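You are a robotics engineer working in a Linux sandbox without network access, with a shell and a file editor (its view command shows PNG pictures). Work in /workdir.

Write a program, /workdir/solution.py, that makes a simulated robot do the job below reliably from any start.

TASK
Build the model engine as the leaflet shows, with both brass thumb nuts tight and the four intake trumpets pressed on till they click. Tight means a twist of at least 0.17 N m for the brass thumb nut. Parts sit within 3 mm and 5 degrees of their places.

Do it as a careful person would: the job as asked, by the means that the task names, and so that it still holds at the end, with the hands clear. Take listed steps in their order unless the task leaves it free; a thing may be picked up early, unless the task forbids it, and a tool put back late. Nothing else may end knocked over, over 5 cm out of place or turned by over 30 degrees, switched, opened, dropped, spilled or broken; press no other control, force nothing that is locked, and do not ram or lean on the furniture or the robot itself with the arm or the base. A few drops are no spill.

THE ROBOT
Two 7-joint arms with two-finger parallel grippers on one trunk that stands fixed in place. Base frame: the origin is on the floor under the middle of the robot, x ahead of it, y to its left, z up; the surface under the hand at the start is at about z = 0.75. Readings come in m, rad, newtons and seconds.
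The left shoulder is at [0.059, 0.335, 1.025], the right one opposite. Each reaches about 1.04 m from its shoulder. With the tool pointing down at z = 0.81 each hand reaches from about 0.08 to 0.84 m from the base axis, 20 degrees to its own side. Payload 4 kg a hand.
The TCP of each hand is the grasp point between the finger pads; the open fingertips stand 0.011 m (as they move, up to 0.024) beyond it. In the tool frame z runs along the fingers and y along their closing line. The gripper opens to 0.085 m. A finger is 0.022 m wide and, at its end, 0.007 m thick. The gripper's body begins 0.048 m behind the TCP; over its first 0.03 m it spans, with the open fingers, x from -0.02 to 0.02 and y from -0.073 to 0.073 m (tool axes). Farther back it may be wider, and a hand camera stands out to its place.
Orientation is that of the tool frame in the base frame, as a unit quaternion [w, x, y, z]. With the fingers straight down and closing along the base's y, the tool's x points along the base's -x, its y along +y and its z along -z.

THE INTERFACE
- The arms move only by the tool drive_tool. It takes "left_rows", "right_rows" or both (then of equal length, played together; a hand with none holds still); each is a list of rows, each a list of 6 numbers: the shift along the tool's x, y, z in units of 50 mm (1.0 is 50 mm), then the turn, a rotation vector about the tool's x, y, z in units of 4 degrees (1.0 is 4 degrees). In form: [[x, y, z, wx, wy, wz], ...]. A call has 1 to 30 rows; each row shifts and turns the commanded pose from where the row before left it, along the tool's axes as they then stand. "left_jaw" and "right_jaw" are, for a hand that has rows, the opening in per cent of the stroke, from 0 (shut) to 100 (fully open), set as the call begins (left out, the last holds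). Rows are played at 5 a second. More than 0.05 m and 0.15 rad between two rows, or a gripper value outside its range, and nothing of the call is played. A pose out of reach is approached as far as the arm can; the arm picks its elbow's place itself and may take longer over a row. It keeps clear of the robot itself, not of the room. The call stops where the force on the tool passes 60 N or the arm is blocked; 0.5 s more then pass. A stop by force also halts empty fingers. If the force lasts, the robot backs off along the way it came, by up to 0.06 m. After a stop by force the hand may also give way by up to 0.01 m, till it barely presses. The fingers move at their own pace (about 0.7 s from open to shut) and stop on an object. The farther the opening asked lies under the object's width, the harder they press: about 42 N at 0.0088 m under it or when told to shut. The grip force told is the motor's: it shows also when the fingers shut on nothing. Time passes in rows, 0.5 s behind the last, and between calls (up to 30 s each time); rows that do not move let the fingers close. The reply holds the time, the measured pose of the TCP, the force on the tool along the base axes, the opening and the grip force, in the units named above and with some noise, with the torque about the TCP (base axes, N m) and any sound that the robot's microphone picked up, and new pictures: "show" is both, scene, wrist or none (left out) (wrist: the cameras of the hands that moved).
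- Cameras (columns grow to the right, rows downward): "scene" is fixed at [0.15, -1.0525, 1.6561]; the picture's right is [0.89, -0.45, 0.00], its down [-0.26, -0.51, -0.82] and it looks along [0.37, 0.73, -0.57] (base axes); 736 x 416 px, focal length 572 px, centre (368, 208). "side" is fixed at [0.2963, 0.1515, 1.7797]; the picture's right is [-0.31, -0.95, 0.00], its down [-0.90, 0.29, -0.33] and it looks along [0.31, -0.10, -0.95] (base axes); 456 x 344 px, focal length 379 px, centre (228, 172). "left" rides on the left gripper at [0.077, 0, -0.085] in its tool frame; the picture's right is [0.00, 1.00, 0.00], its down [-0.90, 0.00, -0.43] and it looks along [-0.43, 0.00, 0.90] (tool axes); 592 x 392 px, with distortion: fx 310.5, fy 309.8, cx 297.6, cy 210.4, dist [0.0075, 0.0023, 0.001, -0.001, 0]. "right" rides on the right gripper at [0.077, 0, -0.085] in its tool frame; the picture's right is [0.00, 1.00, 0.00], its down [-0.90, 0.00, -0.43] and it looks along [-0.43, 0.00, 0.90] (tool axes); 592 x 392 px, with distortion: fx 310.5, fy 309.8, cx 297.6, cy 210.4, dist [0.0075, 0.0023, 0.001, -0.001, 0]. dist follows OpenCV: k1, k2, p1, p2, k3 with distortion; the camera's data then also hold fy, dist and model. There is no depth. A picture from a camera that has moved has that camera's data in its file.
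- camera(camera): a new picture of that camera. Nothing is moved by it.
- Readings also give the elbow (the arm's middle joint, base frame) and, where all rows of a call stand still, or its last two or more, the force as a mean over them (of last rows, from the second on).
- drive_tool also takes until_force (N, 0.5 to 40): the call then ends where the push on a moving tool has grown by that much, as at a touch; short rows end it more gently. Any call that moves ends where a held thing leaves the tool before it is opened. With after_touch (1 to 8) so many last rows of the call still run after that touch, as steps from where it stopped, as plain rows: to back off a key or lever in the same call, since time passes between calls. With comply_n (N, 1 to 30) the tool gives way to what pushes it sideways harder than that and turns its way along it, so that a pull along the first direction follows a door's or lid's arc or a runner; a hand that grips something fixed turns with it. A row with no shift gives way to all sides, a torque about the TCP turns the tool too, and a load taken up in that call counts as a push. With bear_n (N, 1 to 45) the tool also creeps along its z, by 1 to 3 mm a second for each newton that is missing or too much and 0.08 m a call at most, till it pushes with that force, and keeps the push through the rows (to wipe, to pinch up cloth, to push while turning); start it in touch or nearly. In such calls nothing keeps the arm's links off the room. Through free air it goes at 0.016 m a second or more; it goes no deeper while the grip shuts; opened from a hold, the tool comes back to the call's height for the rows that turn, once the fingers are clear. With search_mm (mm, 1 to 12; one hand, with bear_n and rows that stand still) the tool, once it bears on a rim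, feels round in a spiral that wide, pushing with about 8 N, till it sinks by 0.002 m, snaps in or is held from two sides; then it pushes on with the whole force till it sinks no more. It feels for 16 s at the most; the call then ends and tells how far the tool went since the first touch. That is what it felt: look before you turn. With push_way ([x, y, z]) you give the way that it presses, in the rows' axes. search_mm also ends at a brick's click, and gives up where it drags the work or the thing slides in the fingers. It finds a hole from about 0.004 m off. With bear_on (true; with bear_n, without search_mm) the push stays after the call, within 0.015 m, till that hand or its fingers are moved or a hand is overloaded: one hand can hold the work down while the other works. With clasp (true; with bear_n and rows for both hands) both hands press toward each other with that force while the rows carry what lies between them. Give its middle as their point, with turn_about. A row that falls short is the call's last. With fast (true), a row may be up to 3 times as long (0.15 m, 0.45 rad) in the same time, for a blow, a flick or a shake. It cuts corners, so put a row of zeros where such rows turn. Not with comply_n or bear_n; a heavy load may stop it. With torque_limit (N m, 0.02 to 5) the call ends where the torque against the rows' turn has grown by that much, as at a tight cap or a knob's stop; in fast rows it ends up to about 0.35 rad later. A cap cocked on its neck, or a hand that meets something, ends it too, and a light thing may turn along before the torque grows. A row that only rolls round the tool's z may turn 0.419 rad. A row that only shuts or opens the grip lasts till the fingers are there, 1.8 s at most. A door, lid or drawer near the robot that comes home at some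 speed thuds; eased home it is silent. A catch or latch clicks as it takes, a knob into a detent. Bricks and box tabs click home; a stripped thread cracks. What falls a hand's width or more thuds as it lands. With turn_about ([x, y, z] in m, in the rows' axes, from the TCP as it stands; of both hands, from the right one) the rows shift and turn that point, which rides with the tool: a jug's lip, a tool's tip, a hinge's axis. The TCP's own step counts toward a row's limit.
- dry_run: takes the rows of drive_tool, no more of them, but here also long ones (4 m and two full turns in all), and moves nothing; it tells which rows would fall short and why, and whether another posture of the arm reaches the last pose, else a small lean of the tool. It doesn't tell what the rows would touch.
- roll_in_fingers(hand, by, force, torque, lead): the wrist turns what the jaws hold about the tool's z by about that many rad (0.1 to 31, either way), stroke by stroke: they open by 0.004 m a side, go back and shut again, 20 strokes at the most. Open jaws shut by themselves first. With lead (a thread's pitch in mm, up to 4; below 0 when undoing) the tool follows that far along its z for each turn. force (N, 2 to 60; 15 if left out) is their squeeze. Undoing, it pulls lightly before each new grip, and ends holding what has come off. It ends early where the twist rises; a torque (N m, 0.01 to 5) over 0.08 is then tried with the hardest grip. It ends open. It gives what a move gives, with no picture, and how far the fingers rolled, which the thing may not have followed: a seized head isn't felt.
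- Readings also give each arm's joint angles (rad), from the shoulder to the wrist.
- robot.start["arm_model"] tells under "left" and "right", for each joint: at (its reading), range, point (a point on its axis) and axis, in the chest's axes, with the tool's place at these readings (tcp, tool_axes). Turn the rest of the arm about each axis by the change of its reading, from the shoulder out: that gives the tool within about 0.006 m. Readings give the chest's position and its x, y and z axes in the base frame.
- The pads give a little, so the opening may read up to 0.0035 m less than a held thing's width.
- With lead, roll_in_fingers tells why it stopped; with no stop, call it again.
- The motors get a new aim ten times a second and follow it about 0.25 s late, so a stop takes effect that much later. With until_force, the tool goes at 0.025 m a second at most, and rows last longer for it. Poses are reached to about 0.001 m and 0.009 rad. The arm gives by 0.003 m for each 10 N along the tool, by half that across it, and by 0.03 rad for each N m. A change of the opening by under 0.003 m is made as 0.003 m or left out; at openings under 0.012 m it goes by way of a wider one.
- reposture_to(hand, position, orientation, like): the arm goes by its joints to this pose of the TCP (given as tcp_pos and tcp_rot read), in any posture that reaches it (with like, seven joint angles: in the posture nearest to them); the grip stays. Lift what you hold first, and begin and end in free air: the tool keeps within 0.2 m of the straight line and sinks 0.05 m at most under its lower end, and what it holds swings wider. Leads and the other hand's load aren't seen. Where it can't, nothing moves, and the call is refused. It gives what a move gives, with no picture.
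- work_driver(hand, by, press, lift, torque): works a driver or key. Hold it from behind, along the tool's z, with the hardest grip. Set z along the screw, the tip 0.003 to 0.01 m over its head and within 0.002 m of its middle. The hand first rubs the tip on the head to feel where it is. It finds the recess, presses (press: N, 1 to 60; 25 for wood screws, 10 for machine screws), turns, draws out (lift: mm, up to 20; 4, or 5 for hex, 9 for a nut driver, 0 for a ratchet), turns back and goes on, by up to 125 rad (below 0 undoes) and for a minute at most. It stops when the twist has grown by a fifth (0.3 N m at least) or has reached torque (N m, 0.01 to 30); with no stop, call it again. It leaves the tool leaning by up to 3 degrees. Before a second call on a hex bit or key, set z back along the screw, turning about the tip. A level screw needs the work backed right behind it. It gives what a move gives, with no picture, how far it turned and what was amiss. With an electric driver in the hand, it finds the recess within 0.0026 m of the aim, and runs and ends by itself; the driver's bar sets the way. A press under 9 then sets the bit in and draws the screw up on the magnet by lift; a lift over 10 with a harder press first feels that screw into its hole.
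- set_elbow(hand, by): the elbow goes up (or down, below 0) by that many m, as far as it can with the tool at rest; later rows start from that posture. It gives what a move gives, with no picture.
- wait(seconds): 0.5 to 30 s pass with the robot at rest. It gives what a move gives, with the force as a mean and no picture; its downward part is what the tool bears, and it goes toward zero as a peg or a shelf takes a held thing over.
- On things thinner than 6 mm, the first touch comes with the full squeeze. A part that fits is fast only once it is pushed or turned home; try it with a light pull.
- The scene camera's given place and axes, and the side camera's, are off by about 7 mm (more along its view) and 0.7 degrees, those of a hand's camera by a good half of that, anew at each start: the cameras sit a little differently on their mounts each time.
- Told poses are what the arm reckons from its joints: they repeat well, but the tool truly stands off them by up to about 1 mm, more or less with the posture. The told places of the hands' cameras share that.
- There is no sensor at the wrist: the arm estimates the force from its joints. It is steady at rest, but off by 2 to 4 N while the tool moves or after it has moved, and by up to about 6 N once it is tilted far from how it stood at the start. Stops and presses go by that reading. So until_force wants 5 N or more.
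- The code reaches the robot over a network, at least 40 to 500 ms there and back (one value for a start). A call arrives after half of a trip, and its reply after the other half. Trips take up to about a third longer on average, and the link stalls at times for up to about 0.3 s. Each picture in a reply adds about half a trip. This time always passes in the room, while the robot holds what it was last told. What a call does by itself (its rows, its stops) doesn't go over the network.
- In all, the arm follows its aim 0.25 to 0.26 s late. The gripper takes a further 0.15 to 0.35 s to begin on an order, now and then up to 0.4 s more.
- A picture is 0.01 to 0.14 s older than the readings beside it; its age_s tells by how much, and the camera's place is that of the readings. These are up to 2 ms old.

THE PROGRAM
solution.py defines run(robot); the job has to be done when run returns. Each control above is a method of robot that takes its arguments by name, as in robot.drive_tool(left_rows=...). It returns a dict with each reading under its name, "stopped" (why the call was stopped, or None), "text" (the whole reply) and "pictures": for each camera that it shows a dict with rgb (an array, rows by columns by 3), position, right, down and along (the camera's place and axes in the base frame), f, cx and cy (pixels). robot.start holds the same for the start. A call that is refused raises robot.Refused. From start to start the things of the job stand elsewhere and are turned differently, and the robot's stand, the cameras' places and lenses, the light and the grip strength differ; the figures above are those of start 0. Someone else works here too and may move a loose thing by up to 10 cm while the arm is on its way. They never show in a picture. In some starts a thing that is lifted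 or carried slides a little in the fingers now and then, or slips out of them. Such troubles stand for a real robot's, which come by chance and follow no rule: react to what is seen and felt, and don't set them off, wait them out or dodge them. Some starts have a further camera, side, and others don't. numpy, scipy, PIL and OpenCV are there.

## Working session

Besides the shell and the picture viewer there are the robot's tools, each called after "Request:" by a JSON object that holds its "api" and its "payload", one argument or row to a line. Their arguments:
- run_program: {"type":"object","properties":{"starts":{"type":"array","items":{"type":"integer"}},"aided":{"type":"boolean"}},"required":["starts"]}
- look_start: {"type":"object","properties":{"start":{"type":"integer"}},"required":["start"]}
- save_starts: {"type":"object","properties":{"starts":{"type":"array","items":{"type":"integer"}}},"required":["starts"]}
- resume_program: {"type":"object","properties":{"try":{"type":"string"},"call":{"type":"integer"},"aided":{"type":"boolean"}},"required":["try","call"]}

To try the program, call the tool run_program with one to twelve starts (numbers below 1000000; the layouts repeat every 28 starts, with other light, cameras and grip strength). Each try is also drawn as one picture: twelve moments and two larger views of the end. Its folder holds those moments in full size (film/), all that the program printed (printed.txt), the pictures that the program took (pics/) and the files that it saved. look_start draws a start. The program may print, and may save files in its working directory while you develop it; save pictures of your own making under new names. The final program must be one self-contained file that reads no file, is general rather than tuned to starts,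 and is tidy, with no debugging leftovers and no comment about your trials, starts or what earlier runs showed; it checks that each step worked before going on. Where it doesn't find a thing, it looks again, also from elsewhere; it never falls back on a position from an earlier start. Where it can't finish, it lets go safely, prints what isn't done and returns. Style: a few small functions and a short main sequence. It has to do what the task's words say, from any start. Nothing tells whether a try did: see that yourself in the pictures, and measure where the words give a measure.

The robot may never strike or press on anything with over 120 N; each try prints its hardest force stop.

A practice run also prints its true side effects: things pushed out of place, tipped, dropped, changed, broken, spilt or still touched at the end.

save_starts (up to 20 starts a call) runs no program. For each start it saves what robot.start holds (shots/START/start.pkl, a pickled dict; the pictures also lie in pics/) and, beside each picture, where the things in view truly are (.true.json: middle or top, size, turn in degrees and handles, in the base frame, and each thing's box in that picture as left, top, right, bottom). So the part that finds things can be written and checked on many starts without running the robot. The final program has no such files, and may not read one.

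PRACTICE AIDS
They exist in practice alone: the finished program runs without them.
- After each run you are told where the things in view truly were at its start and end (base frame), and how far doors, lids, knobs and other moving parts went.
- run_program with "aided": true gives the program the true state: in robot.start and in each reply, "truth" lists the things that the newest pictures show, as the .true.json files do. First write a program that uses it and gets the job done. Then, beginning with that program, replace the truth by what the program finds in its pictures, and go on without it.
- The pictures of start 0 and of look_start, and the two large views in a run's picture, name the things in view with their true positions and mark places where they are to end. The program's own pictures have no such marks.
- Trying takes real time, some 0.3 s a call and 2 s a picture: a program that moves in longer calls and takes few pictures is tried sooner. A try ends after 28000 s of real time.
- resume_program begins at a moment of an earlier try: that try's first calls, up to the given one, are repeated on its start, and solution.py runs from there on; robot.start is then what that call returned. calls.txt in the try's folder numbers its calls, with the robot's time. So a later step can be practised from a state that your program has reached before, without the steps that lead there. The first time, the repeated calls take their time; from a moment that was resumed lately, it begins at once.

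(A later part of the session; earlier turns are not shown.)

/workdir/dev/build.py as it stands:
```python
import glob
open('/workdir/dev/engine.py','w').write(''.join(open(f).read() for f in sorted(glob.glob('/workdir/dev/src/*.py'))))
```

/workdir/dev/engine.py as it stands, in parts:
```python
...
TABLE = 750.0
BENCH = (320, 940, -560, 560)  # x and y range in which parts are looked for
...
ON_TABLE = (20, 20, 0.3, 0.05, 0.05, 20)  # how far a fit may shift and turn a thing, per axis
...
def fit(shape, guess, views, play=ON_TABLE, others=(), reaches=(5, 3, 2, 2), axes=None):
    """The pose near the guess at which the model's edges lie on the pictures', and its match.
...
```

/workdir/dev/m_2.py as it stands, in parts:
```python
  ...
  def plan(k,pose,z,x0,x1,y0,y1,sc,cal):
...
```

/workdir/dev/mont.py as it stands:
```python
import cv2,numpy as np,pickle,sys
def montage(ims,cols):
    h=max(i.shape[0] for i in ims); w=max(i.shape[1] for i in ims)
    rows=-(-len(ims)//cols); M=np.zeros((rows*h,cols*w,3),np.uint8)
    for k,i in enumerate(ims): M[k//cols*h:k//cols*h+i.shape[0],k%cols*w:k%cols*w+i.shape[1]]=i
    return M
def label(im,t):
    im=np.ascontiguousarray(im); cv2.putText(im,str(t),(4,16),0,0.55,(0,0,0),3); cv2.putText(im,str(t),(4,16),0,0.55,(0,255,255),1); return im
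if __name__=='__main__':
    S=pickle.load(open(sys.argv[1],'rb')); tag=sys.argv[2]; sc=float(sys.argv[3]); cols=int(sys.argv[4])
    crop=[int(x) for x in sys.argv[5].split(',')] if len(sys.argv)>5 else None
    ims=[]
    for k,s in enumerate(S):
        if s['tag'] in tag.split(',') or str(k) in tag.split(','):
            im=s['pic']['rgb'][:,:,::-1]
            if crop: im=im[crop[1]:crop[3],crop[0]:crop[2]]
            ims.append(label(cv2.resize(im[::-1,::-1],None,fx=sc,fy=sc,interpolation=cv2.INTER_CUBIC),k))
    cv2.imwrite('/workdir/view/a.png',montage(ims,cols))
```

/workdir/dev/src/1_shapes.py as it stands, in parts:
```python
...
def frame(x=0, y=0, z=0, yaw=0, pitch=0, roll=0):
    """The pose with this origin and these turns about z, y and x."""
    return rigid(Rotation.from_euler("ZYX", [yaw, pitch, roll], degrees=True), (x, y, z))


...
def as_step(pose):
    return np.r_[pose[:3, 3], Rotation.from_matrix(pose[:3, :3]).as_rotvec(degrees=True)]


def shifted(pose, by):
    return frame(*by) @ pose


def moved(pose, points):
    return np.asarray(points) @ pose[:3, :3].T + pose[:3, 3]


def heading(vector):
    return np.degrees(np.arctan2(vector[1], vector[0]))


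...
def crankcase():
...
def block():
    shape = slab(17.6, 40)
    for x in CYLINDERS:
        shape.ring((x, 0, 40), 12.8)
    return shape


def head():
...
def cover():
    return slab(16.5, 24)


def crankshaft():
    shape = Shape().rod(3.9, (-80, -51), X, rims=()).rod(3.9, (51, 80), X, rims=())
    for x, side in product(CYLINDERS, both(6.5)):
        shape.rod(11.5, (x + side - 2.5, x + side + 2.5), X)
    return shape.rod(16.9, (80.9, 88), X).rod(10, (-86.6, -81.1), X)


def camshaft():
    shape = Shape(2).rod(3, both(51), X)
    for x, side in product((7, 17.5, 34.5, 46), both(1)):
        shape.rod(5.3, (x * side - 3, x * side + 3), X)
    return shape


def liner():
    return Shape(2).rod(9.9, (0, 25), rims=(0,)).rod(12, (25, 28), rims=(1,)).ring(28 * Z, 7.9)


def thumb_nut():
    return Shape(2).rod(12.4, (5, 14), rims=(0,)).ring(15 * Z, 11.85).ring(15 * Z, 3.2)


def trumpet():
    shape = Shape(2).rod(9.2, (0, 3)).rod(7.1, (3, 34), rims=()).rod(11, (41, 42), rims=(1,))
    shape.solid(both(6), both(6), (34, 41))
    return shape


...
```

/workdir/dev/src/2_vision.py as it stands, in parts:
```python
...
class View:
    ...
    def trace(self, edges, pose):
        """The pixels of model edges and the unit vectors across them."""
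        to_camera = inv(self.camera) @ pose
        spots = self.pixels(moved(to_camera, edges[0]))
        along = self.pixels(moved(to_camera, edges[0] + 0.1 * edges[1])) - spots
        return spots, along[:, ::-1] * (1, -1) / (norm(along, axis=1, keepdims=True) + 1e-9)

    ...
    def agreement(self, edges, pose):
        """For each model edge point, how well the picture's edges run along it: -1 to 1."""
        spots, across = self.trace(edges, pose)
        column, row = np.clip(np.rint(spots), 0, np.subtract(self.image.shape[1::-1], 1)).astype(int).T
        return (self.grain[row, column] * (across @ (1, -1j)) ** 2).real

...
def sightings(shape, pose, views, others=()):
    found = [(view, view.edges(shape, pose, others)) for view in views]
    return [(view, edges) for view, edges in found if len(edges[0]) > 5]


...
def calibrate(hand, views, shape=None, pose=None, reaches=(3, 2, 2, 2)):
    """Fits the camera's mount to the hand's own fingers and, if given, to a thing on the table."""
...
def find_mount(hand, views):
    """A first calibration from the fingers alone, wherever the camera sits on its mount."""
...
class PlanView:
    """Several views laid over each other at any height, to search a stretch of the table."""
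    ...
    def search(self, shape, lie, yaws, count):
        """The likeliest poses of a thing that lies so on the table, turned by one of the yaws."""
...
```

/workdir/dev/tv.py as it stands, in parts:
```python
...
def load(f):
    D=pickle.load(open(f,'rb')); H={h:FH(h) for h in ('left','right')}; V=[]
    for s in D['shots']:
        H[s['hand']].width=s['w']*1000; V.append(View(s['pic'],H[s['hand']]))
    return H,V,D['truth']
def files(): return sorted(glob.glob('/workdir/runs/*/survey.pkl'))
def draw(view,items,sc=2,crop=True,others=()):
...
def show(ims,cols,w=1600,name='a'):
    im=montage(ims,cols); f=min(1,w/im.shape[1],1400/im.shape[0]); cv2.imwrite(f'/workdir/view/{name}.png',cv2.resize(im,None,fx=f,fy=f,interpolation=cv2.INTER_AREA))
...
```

View /workdir/start0/pics/000_scene.png

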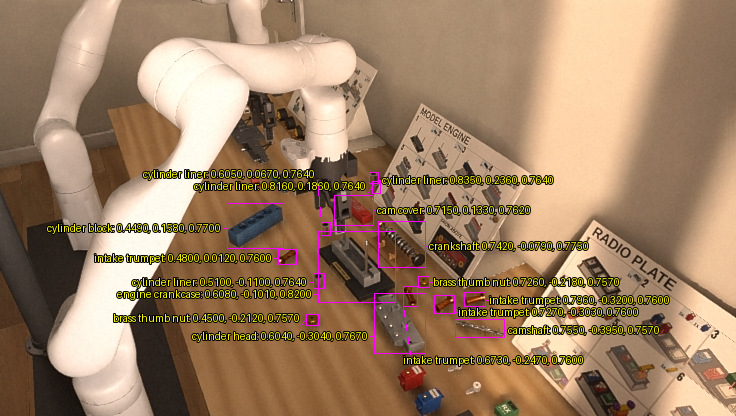

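```bash
cd /workdir/dev; python - <<'E'
from tv import *
H,V,T=load(files()[0])
for t in T: print({k:v for k,v in t.items() if k not in('box',)})
H,V,T=load([f for f in files() if 'start3/' in f][0])
for t in T: 
    if 'trump' in t['name'] or 'shaft' in t['name']: print({k:v for k,v in t.items() if k not in('box',)})
E
```

```text
{'name': 'engine crankcase', 'centre': [0.608, -0.101, 0.82], 'size': [0.204, 0.096, 0.139], 'yaw': -86.0, 'tilt': 0, 'foot_top_z': [0.75, 0.889]}
{'name': 'crankshaft', 'centre': [0.742, -0.079, 0.775], 'size': [0.177, 0.033, 0.033], 'yaw': -87.0, 'tilt': 0, 'foot_top_z': [0.758, 0.792]}
{'name': 'cylinder block', 'centre': [0.449, 0.158, 0.77], 'size': [0.156, 0.036, 0.04], 'yaw': -156.0, 'tilt': 0, 'foot_top_z': [0.75, 0.79]}
{'name': 'cylinder liner', 'centre': [0.835, 0.236, 0.764], 'size': [0.023, 0.023, 0.028], 'yaw': 45.0, 'tilt': 0, 'foot_top_z': [0.75, 0.778]}
{'name': 'cylinder liner', 'centre': [0.816, 0.186, 0.764], 'size': [0.023, 0.023, 0.028], 'yaw': 139.0, 'tilt': 0, 'foot_top_z': [0.75, 0.778]}
{'name': 'cylinder liner', 'centre': [0.605, 0.067, 0.764], 'size': [0.023, 0.023, 0.028], 'yaw': -81.0, 'tilt': 0, 'foot_top_z': [0.75, 0.778]}
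{'name': 'cylinder liner', 'centre': [0.51, -0.11, 0.764], 'size': [0.023, 0.023, 0.028], 'yaw': -155.0, 'tilt': 0, 'foot_top_z': [0.75, 0.778]}
{'name': 'cylinder head', 'centre': [0.604, -0.304, 0.767], 'size': [0.156, 0.057, 0.033], 'yaw': -95.0, 'tilt': 0, 'foot_top_z': [0.75, 0.783]}
{'name': 'camshaft', 'centre': [0.755, -0.395, 0.757], 'size': [0.102, 0.015, 0.015], 'yaw': -49.0, 'tilt': 0, 'foot_top_z': [0.75, 0.765]}
{'name': 'cam cover', 'centre': [0.715, 0.133, 0.762], 'size': [0.156, 0.034, 0.024], 'yaw': -84.0, 'tilt': 0, 'foot_top_z': [0.75, 0.774]}
{'name': 'brass thumb nut', 'centre': [0.726, -0.218, 0.757], 'size': [0.024, 0.024, 0.015], 'yaw': -43.0, 'tilt': 0, 'foot_top_z': [0.75, 0.765]}
{'name': 'brass thumb nut', 'centre': [0.45, -0.212, 0.757], 'size': [0.024, 0.024, 0.015], 'yaw': 15.0, 'tilt': 0, 'foot_top_z': [0.75, 0.765]}
{'name': 'intake trumpet', 'centre': [0.48, 0.012, 0.76], 'size': [0.022, 0.021, 0.042], 'yaw': -62.0, 'tilt': 88, 'foot_top_z': [0.748, 0.771]}
{'name': 'intake trumpet', 'centre': [0.727, -0.303, 0.76], 'size': [0.022, 0.021, 0.042], 'yaw': 102.0, 'tilt': 88, 'foot_top_z': [0.748, 0.771]}
{'name': 'intake trumpet', 'centre': [0.673, -0.247, 0.76], 'size': [0.022, 0.021, 0.042], 'yaw': 165.0, 'tilt': 88, 'foot_top_z': [0.748, 0.771]}
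{'name': 'intake trumpet', 'centre': [0.796, -0.32, 0.76], 'size': [0.022, 0.021, 0.042], 'yaw': 82.0, 'tilt': 88, 'foot_top_z': [0.748, 0.771]}
{'name': 'crankshaft', 'centre': [0.742, -0.039, 0.773], 'size': [0.177, 0.033, 0.033], 'yaw': -94.0, 'tilt': 4, 'foot_top_z': [0.75, 0.796]}
{'name': 'camshaft', 'centre': [0.508, 0.076, 0.757], 'size': [0.102, 0.015, 0.015], 'yaw': 69.0, 'tilt': 0, 'foot_top_z': [0.75, 0.765]}
{'name': 'intake trumpet', 'centre': [0.635, -0.069, 0.771], 'size': [0.022, 0.021, 0.042], 'yaw': -90.0, 'tilt': 0, 'foot_top_z': [0.75, 0.792]}
{'name': 'intake trumpet', 'centre': [0.424, 0.093, 0.76], 'size': [0.022, 0.021, 0.042], 'yaw': 139.0, 'tilt': 88, 'foot_top_z': [0.748, 0.771]}
{'name': 'intake trumpet', 'centre': [0.646, -0.16, 0.76], 'size': [0.022, 0.021, 0.042], 'yaw': 48.0, 'tilt': 88, 'foot_top_z': [0.748, 0.771]}
{'name': 'intake trumpet', 'centre': [0.711, -0.167, 0.76], 'size': [0.022, 0.021, 0.042], 'yaw': 13.0, 'tilt': 88, 'foot_top_z': [0.748, 0.771]}
```

```bash
cd /workdir/dev; cat > src/3_parts.py <<'E'


# ---------------------------------------------------------------- finding the parts

@dataclass(eq=False)
class Kind:
    """A kind of part: its model and the ways it may lie (pose, yaws to try, play of the fit)."""
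    name: str
    shape: Shape
    count: int
    lies: list


def upright(yaws):
    return [(frame(), yaws, ON_TABLE if len(yaws) > 1 else ON_TABLE[:5] + (0.01,))]


def resting(heights, pitches, step):
    """A shaft lies on the table, on a wooden rest, or sloping between the two."""
    return [(frame(z=z, pitch=pitch), range(0, 360, step), (20, 20, 8, 0.01, 8, 20))
            for z, pitch in zip(heights, pitches)]


def toppled(z, pitch):
    return [(frame(z=z, pitch=pitch), range(0, 360, 10), ON_TABLE[:3] + (0.5, 0.5, 20))]


CRANKCASE = Kind("crankcase", crankcase(), 1, upright(range(0, 360, 3)))
BLOCK = Kind("cylinder block", block(), 1, upright(range(0, 180, 3)))
HEAD = Kind("cylinder head", head(), 1, upright(range(0, 360, 3)))
COVER = Kind("cam cover", cover(), 1, upright(range(0, 180, 3)))
CRANKSHAFT = Kind("crankshaft", crankshaft(), 1, resting((25, 14), (0, -2), 3))
CAMSHAFT = Kind("camshaft", camshaft(), 1, resting((19, 6.5), (0, 0), 4))
LINER = Kind("cylinder liner", liner(), 4, upright([0]))
NUT = Kind("thumb nut", thumb_nut(), 2, upright([0]))
TRUMPET = Kind("intake trumpet", trumpet(), 4, toppled(9.2, 87.5) + upright([0]))
KINDS = (CRANKCASE, BLOCK, HEAD, COVER, CRANKSHAFT, CAMSHAFT, TRUMPET, LINER, NUT)


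def candidates(kind, plan, others=(), tries=6):
    """(match, pose) of the places where the views seem to show this kind of part, best first."""
    found = []
    for lie, yaws, play in kind.lies:
        for guess in plan.search(kind.shape, lie, yaws, tries * kind.count):
            level = guess @ inv(lie)
            pose, score = fit(kind.shape, guess, plan.views, play, others, axes=level)
            found.append((score, pose))
    return sorted(found, key=lambda entry: -entry[0])
E
cat >> tv.py <<'E'
TN={'crankcase':'engine crankcase','thumb nut':'brass thumb nut'}
CEN={'crankcase':(0,0,69.5),'cylinder block':(0,0,20),'cylinder head':(0,-10.5,16.5),'cam cover':(0,0,12),'crankshaft':(0.5,0,0),'camshaft':(0,0,0),'cylinder liner':(0,0,14),'thumb nut':(0,0,7.5),'intake trumpet':(0,0,21)}
def terr(kind,pose,T):
    c=moved(pose,CEN[kind.name]); ts=[t for t in T if t['name']==TN.get(kind.name,kind.name)]
    if not ts: return np.ones(3)*999,999,None
    t=min(ts,key=lambda t:norm(np.array(t['centre'])*1000-c)); d=c-np.array(t['centre'])*1000
    if kind.name=='intake trumpet': a=heading(pose[:3,2])+90-t['yaw'] if t['tilt']>45 else (0 if pose[2,2]>.9 else 90)
    elif kind.name in('cylinder liner','thumb nut'): a=0
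    else: a=heading(pose[:3,0])-t['yaw']
    m=180 if kind.name in('cylinder block','cam cover','camshaft') else 360
    return d,(a+m/2)%m-m/2,t
def calibrated(f):
    H,V,T=load(f); cf=f.replace('survey.pkl','mounts.pkl')
    if not os.path.exists(cf):
        for h in H.values():
            vs=[v for v in V if v.hand is h]; find_mount(h,vs); c=T[0]
            p,s=fit(CRANKCASE.shape,frame(c['centre'][0]*1000,c['centre'][1]*1000,TABLE,c['yaw']),vs,reaches=(8,5,3,2,2)); calibrate(h,vs,CRANKCASE.shape,p)
        pickle.dump({k:h.mount for k,h in H.items()},open(cf,'wb'))
    for k,m in pickle.load(open(cf,'rb')).items(): H[k].mount=m
    return H,V,T
E
cat > t_find.py <<'E'
from tv import *
for f in [files()[int(i)] for i in sys.argv[1:]]:
    H,V,T=calibrated(f); print(f); plan=PlanView(V,BENCH)
    for kind in KINDS:
        t=time.time(); C=candidates(kind,plan); t=time.time()-t
        good={};bad=[]
        for s,p in C:
            d,a,tt=terr(kind,p,T)
            if norm(d)<6 and abs(a)<10: good.setdefault(id(tt),round(s,2))
            else: bad.append('%.2f(%d,%d|%d,%d)'%(s,p[0,3],p[1,3],norm(d),a))
        print('  %-15s %.1fs'%(kind.name,t),' '.join('%.2f'%g for g in good.values()),'MISS'*(kind.count-len(good)),'| bad',*bad[:3])
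E
python t_find.py 0 1 2
```

```text
/workdir/runs/006_start0/survey.pkl
  crankcase       1.9s  MISS | bad 0.69(607,-100|0,179) 0.43(605,-78|22,0) 0.37(605,-65|35,0)
  cylinder block  0.9s 0.80  | bad 0.52(423,148|27,0) 0.49(474,170|28,0) 0.39(500,182|56,0)
  cylinder head   2.1s 0.53  | bad 0.28(718,134|449,10) 0.18(720,115|431,10) 0.17(671,-99|211,8)
  cam cover       0.8s 0.72  | bad 0.47(716,121|11,0) 0.42(717,106|26,0) 0.42(717,113|19,0)
  crankshaft      3.1s 0.42  | bad 0.22(746,-79|10,-1) 0.08(573,-452|409,-92) 0.07(675,-78|66,-93)
  camshaft        1.8s  MISS | bad 0.07(785,468|864,-40) 0.06(806,-205|196,-38) 0.06(793,-25|371,-38)
  intake trumpet  1.0s 0.67 0.62 0.58 0.50  | bad 0.49(678,-225|1,178) 0.43(459,1|1,-177) 0.41(816,-322|0,179)
  cylinder liner  0.4s 0.69 0.63 0.57 0.55  | bad 0.28(463,162|170,0) 0.28(570,-449|344,0) 0.27(545,-454|346,0)
  thumb nut       0.2s 0.81 0.66  | bad 0.28(518,373|589,0) 0.27(520,394|610,0) 0.26(589,469|695,0)
/workdir/runs/007_start1/survey.pkl
  crankcase       1.8s 0.78  | bad 0.49(595,141|21,0) 0.41(595,152|32,0) 0.27(622,119|27,0)
  cylinder block  0.8s 0.77  | bad 0.49(527,400|27,0) 0.42(579,380|27,0) 0.40(501,410|56,0)
  cylinder head   2.0s 0.46  | bad 0.28(688,324|453,-6) 0.22(562,99|201,-1) 0.21(660,116|253,0)
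  cam cover       0.8s 0.73  | bad 0.48(684,311|13,0) 0.41(603,114|225,4) 0.35(557,393|145,73)
  crankshaft      2.9s  MISS | bad 0.19(549,-374|522,171) 0.16(548,-409|556,-2) 0.15(546,-381|529,176)
  camshaft        2.0s  MISS | bad 0.09(519,-460|656,-60) 0.05(815,38|368,-59) 0.04(519,-421|616,-61)
  intake trumpet  1.0s 0.55 0.52 0.48 MISS | bad 0.48(586,-59|1,-179) 0.44(824,-144|0,175) 0.39(762,-192|1,-178)
  cylinder liner  0.4s 0.65 0.56 0.52 0.52  | bad 0.33(514,403|134,0) 0.27(543,395|111,0) 0.26(662,-383|525,0)
  thumb nut       0.2s 0.69 0.63  | bad 0.43(672,-385|338,0) 0.39(681,-386|338,0) 0.31(517,407|441,0)
/workdir/runs/007_start13/survey.pkl
  crankcase       1.8s 0.78  | bad 0.48(597,-102|20,0) 0.27(623,-124|27,-179) 0.23(567,-123|29,-1)
  cylinder block  0.7s 0.70  | bad 0.44(553,115|25,0) 0.43(555,59|30,0) 0.31(601,-124|219,-2)
  cylinder head   2.0s 0.46  | bad 0.21(660,-116|276,87) 0.20(562,-98|302,87) 0.19(562,-124|278,87)
  cam cover       0.7s 0.75  | bad 0.51(792,205|13,0) 0.37(604,-130|398,12) 0.35(560,-96|393,12)
  crankshaft      3.0s 0.40  | bad 0.21(737,-62|8,2) 0.10(657,-375|325,95) 0.08(556,31|203,-175)
  camshaft        1.9s  MISS | bad 0.06(802,-224|179,3) 0.06(786,-31|138,2) 0.04(789,-87|122,2)
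  intake trumpet  0.9s 0.54 0.51 0.48 0.35  | bad 0.46(573,-305|3,178) 0.43(704,-297|0,177) 0.37(464,-381|1,-178)
  cylinder liner  0.4s 0.57 0.57 0.52 0.48  | bad 0.29(570,-515|390,0) 0.29(828,529|509,0) 0.29(569,-453|333,0)
  thumb nut       0.2s 0.74 0.73  | bad 0.32(516,372|469,0) 0.29(563,-402|178,0) 0.29(562,-380|162,0)
```

```bash
cd /workdir/dev; cat > t_show.py <<'E'
from tv import *
def tpose(kind,t):
    c=np.array(t['centre'])*1000
    if kind is TRUMPET and t['tilt']>45: R=frame(yaw=t['yaw']-90,pitch=87.5)
    else: R=frame(yaw=t['yaw'])
    return shifted(R,c-moved(R,CEN[kind.name]))
if __name__=='__main__':
  kind=getattr(E,sys.argv[1]); ims=[]
  for i in sys.argv[2:]:
    H,V,T=calibrated(files()[int(i)])
    t=[t for t in T if t['name']==TN.get(kind.name,kind.name)][0]; g=tpose(kind,t)
    p,s=fit(kind.shape,g,V,kind.lies[0][2],axes=frame(yaw=heading(g[:3,0])))
    print(t['centre'],t['yaw'],t['tilt'],as_step(inv(g)@p),s)
    seen=sorted(sightings(kind.shape,p,V),key=lambda e:-np.ptp(e[0].trace(e[1],p)[0],axis=0).prod()*len(e[1][0]))
    for v,e in seen[:2]:
        ims.append(label(draw(v,[(kind.shape,p)],sc=4),'%.2f'%v.agreement(e,p).mean()))
  show(ims,2)
E
python t_show.py CAMSHAFT 0 1 2
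```

```text
[0.755, -0.395, 0.757] -49.0 0 [-0.36  0.31 -0.35 -0.   -0.43 -0.1 ] 0.17096824346381906
[0.481, 0.194, 0.757] 151.0 0 [-0.44 -0.17 -0.01  0.   -0.04 -0.31] 0.0550221695850685
[0.669, -0.105, 0.757] -90.0 0 [ 2.15  0.88 -1.38  0.   -0.44 -0.65] 0.13961157374409172
```

View /workdir/view/a.png

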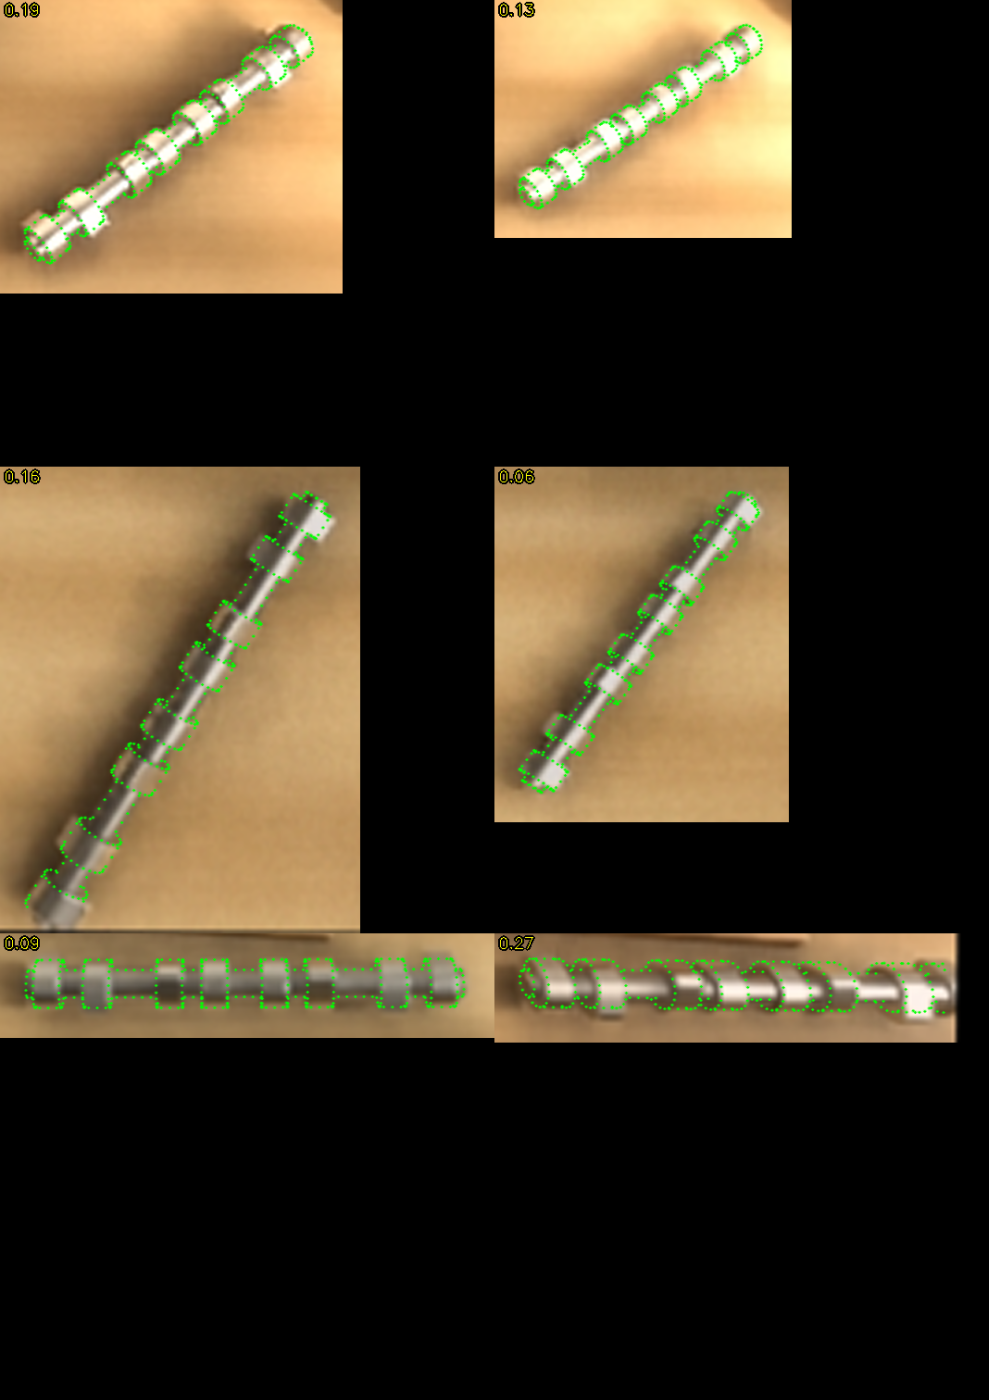

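```bash
cd /workdir/dev; cat > t_plan.py <<'E'
from tv import *
def ortho(plan,z,fn=lambda v:v.image):
    plane=np.array([[plan.CELL,0,plan.corner[0]],[0,plan.CELL,plan.corner[1]],[0,0,TABLE+z],[0,0,1]]); tot=0;cnt=1e-3
    for view,mask in zip(plan.views,plan.masks):
        warp=view.lens@inv(view.camera)[:3]@plane
        w=cv2.warpPerspective(mask,np.diag([.25,.25,1])@warp,plan.size,flags=cv2.WARP_INVERSE_MAP)[...,None]
        im=cv2.warpPerspective(fn(view),warp,plan.size,flags=cv2.WARP_INVERSE_MAP|cv2.INTER_LINEAR)
        tot=tot+im.reshape(*w.shape[:2],-1)*w;cnt=cnt+w
    return tot/cnt
if __name__=='__main__':
  ims=[]
  for i,f in enumerate(files()[:12]):
    H,V,T=calibrated(f); plan=PlanView(V,BENCH)
    ims.append(label(np.ascontiguousarray(ortho(plan,6).clip(0,255).astype(np.uint8).transpose(1,0,2)[::-1,::-1,::-1]),str(i)))
  show(ims,3,2000)
E
python t_plan.py
```

```text
(no output)
```

View /workdir/view/a.png

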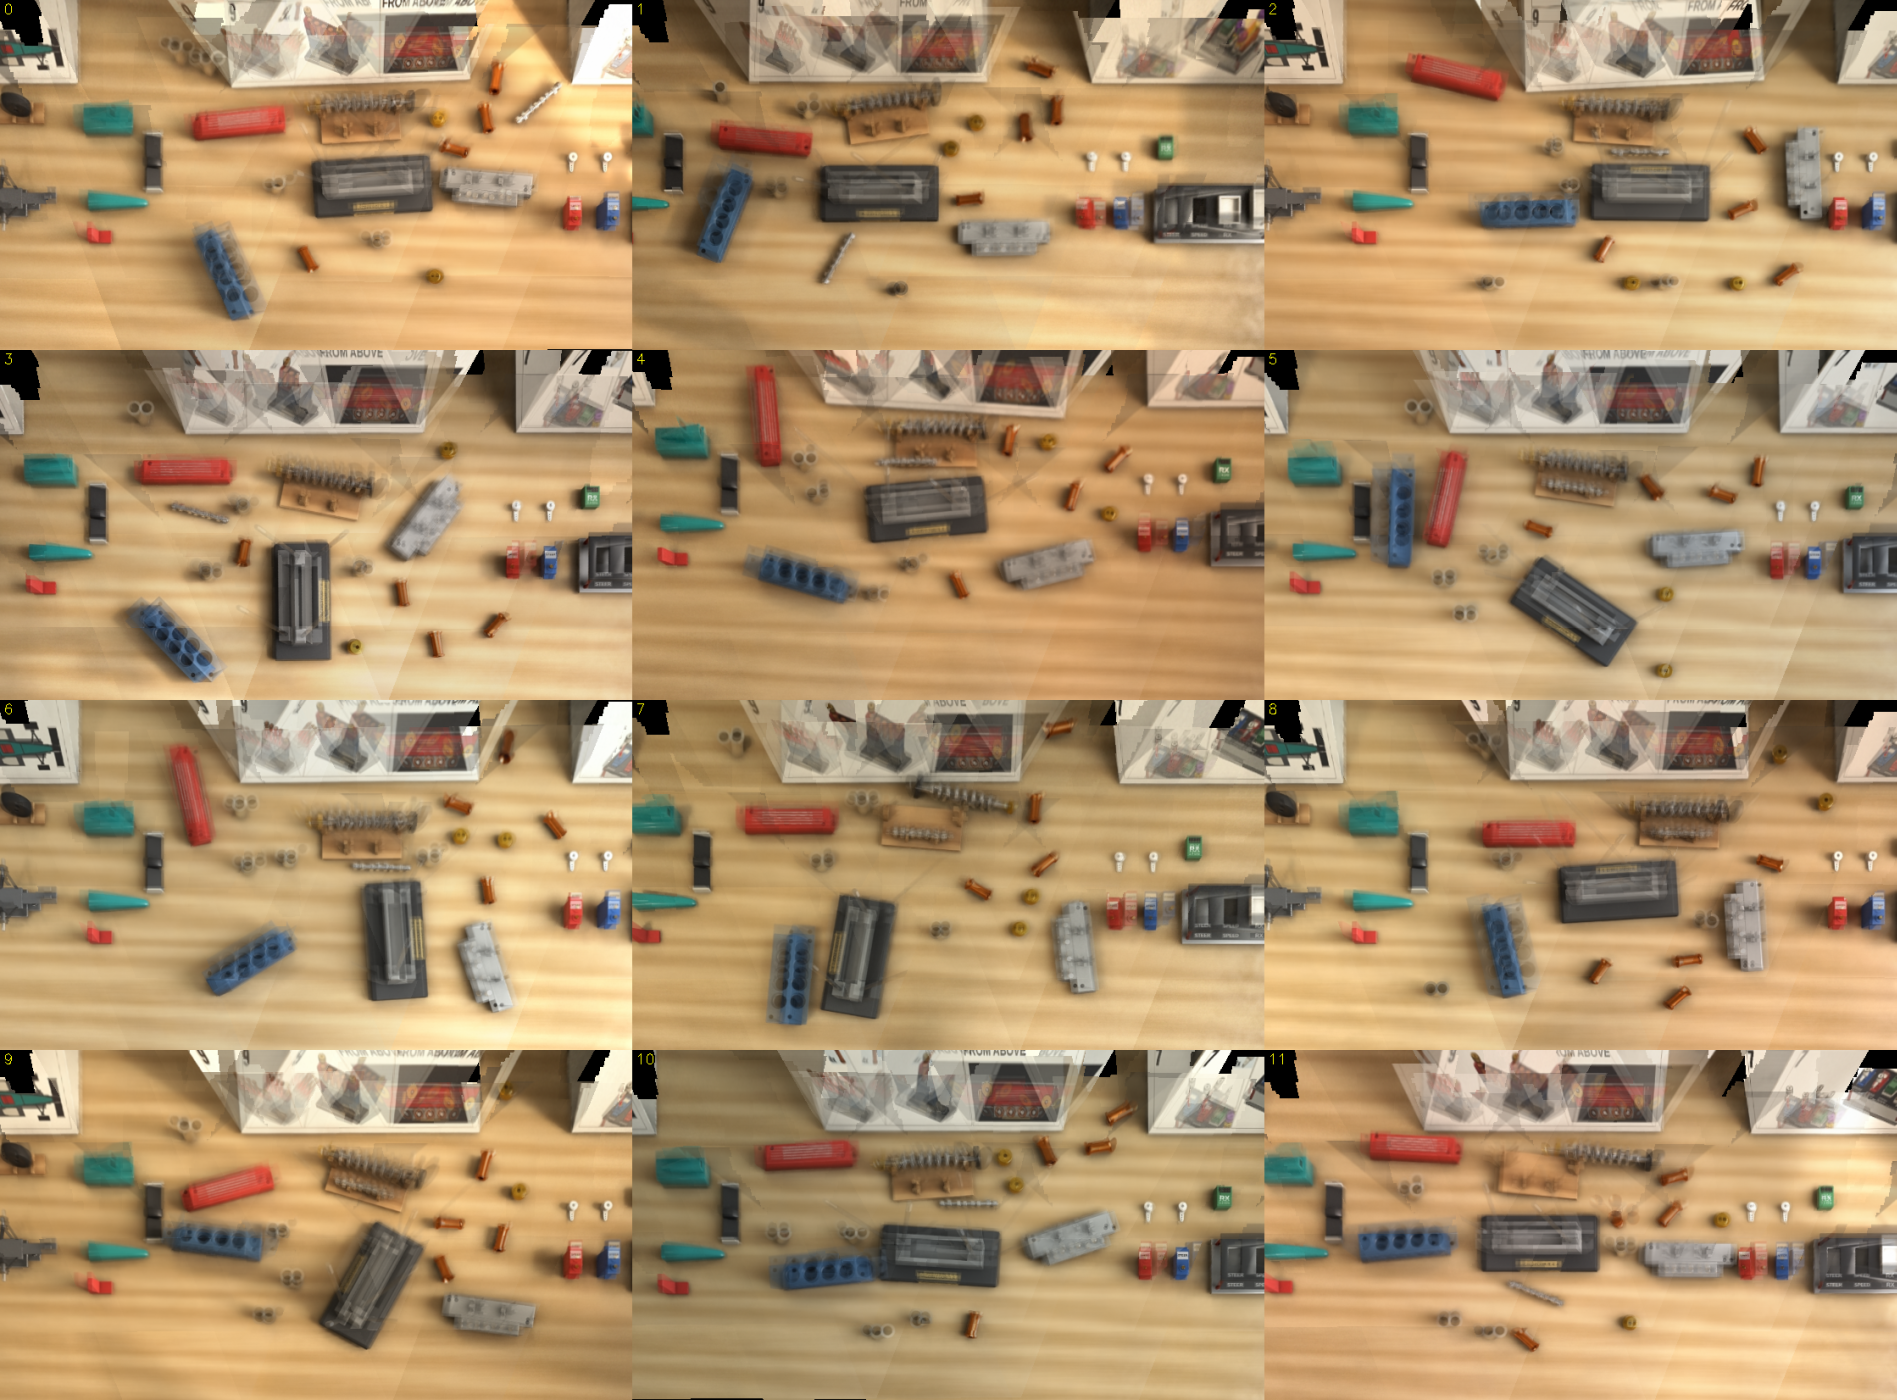

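```bash
cd /workdir/dev; cat > t_chroma.py <<'E'
from t_plan import *
ims=[]
def chroma(v):
    L=np.log(v.image+10); c=L[...,0]-L[...,2]
    return (c/np.median(c)).astype(np.float32)
for i,f in enumerate(files()[:12]):
    H,V,T=calibrated(f); plan=PlanView(V,(400,900,-450,300))
    z=[t for t in T if t['name']=='camshaft'][0]['centre'][2]*1000-750
    c=ortho(plan,z,chroma)[...,0]
    ims.append(label(cv2.cvtColor(np.ascontiguousarray((255-c*160).clip(0,255).astype(np.uint8).T[::-1,::-1]),cv2.COLOR_GRAY2BGR),str(i)))
show(ims,3,1600)
E
python t_chroma.py
```

```text
(no output)
```

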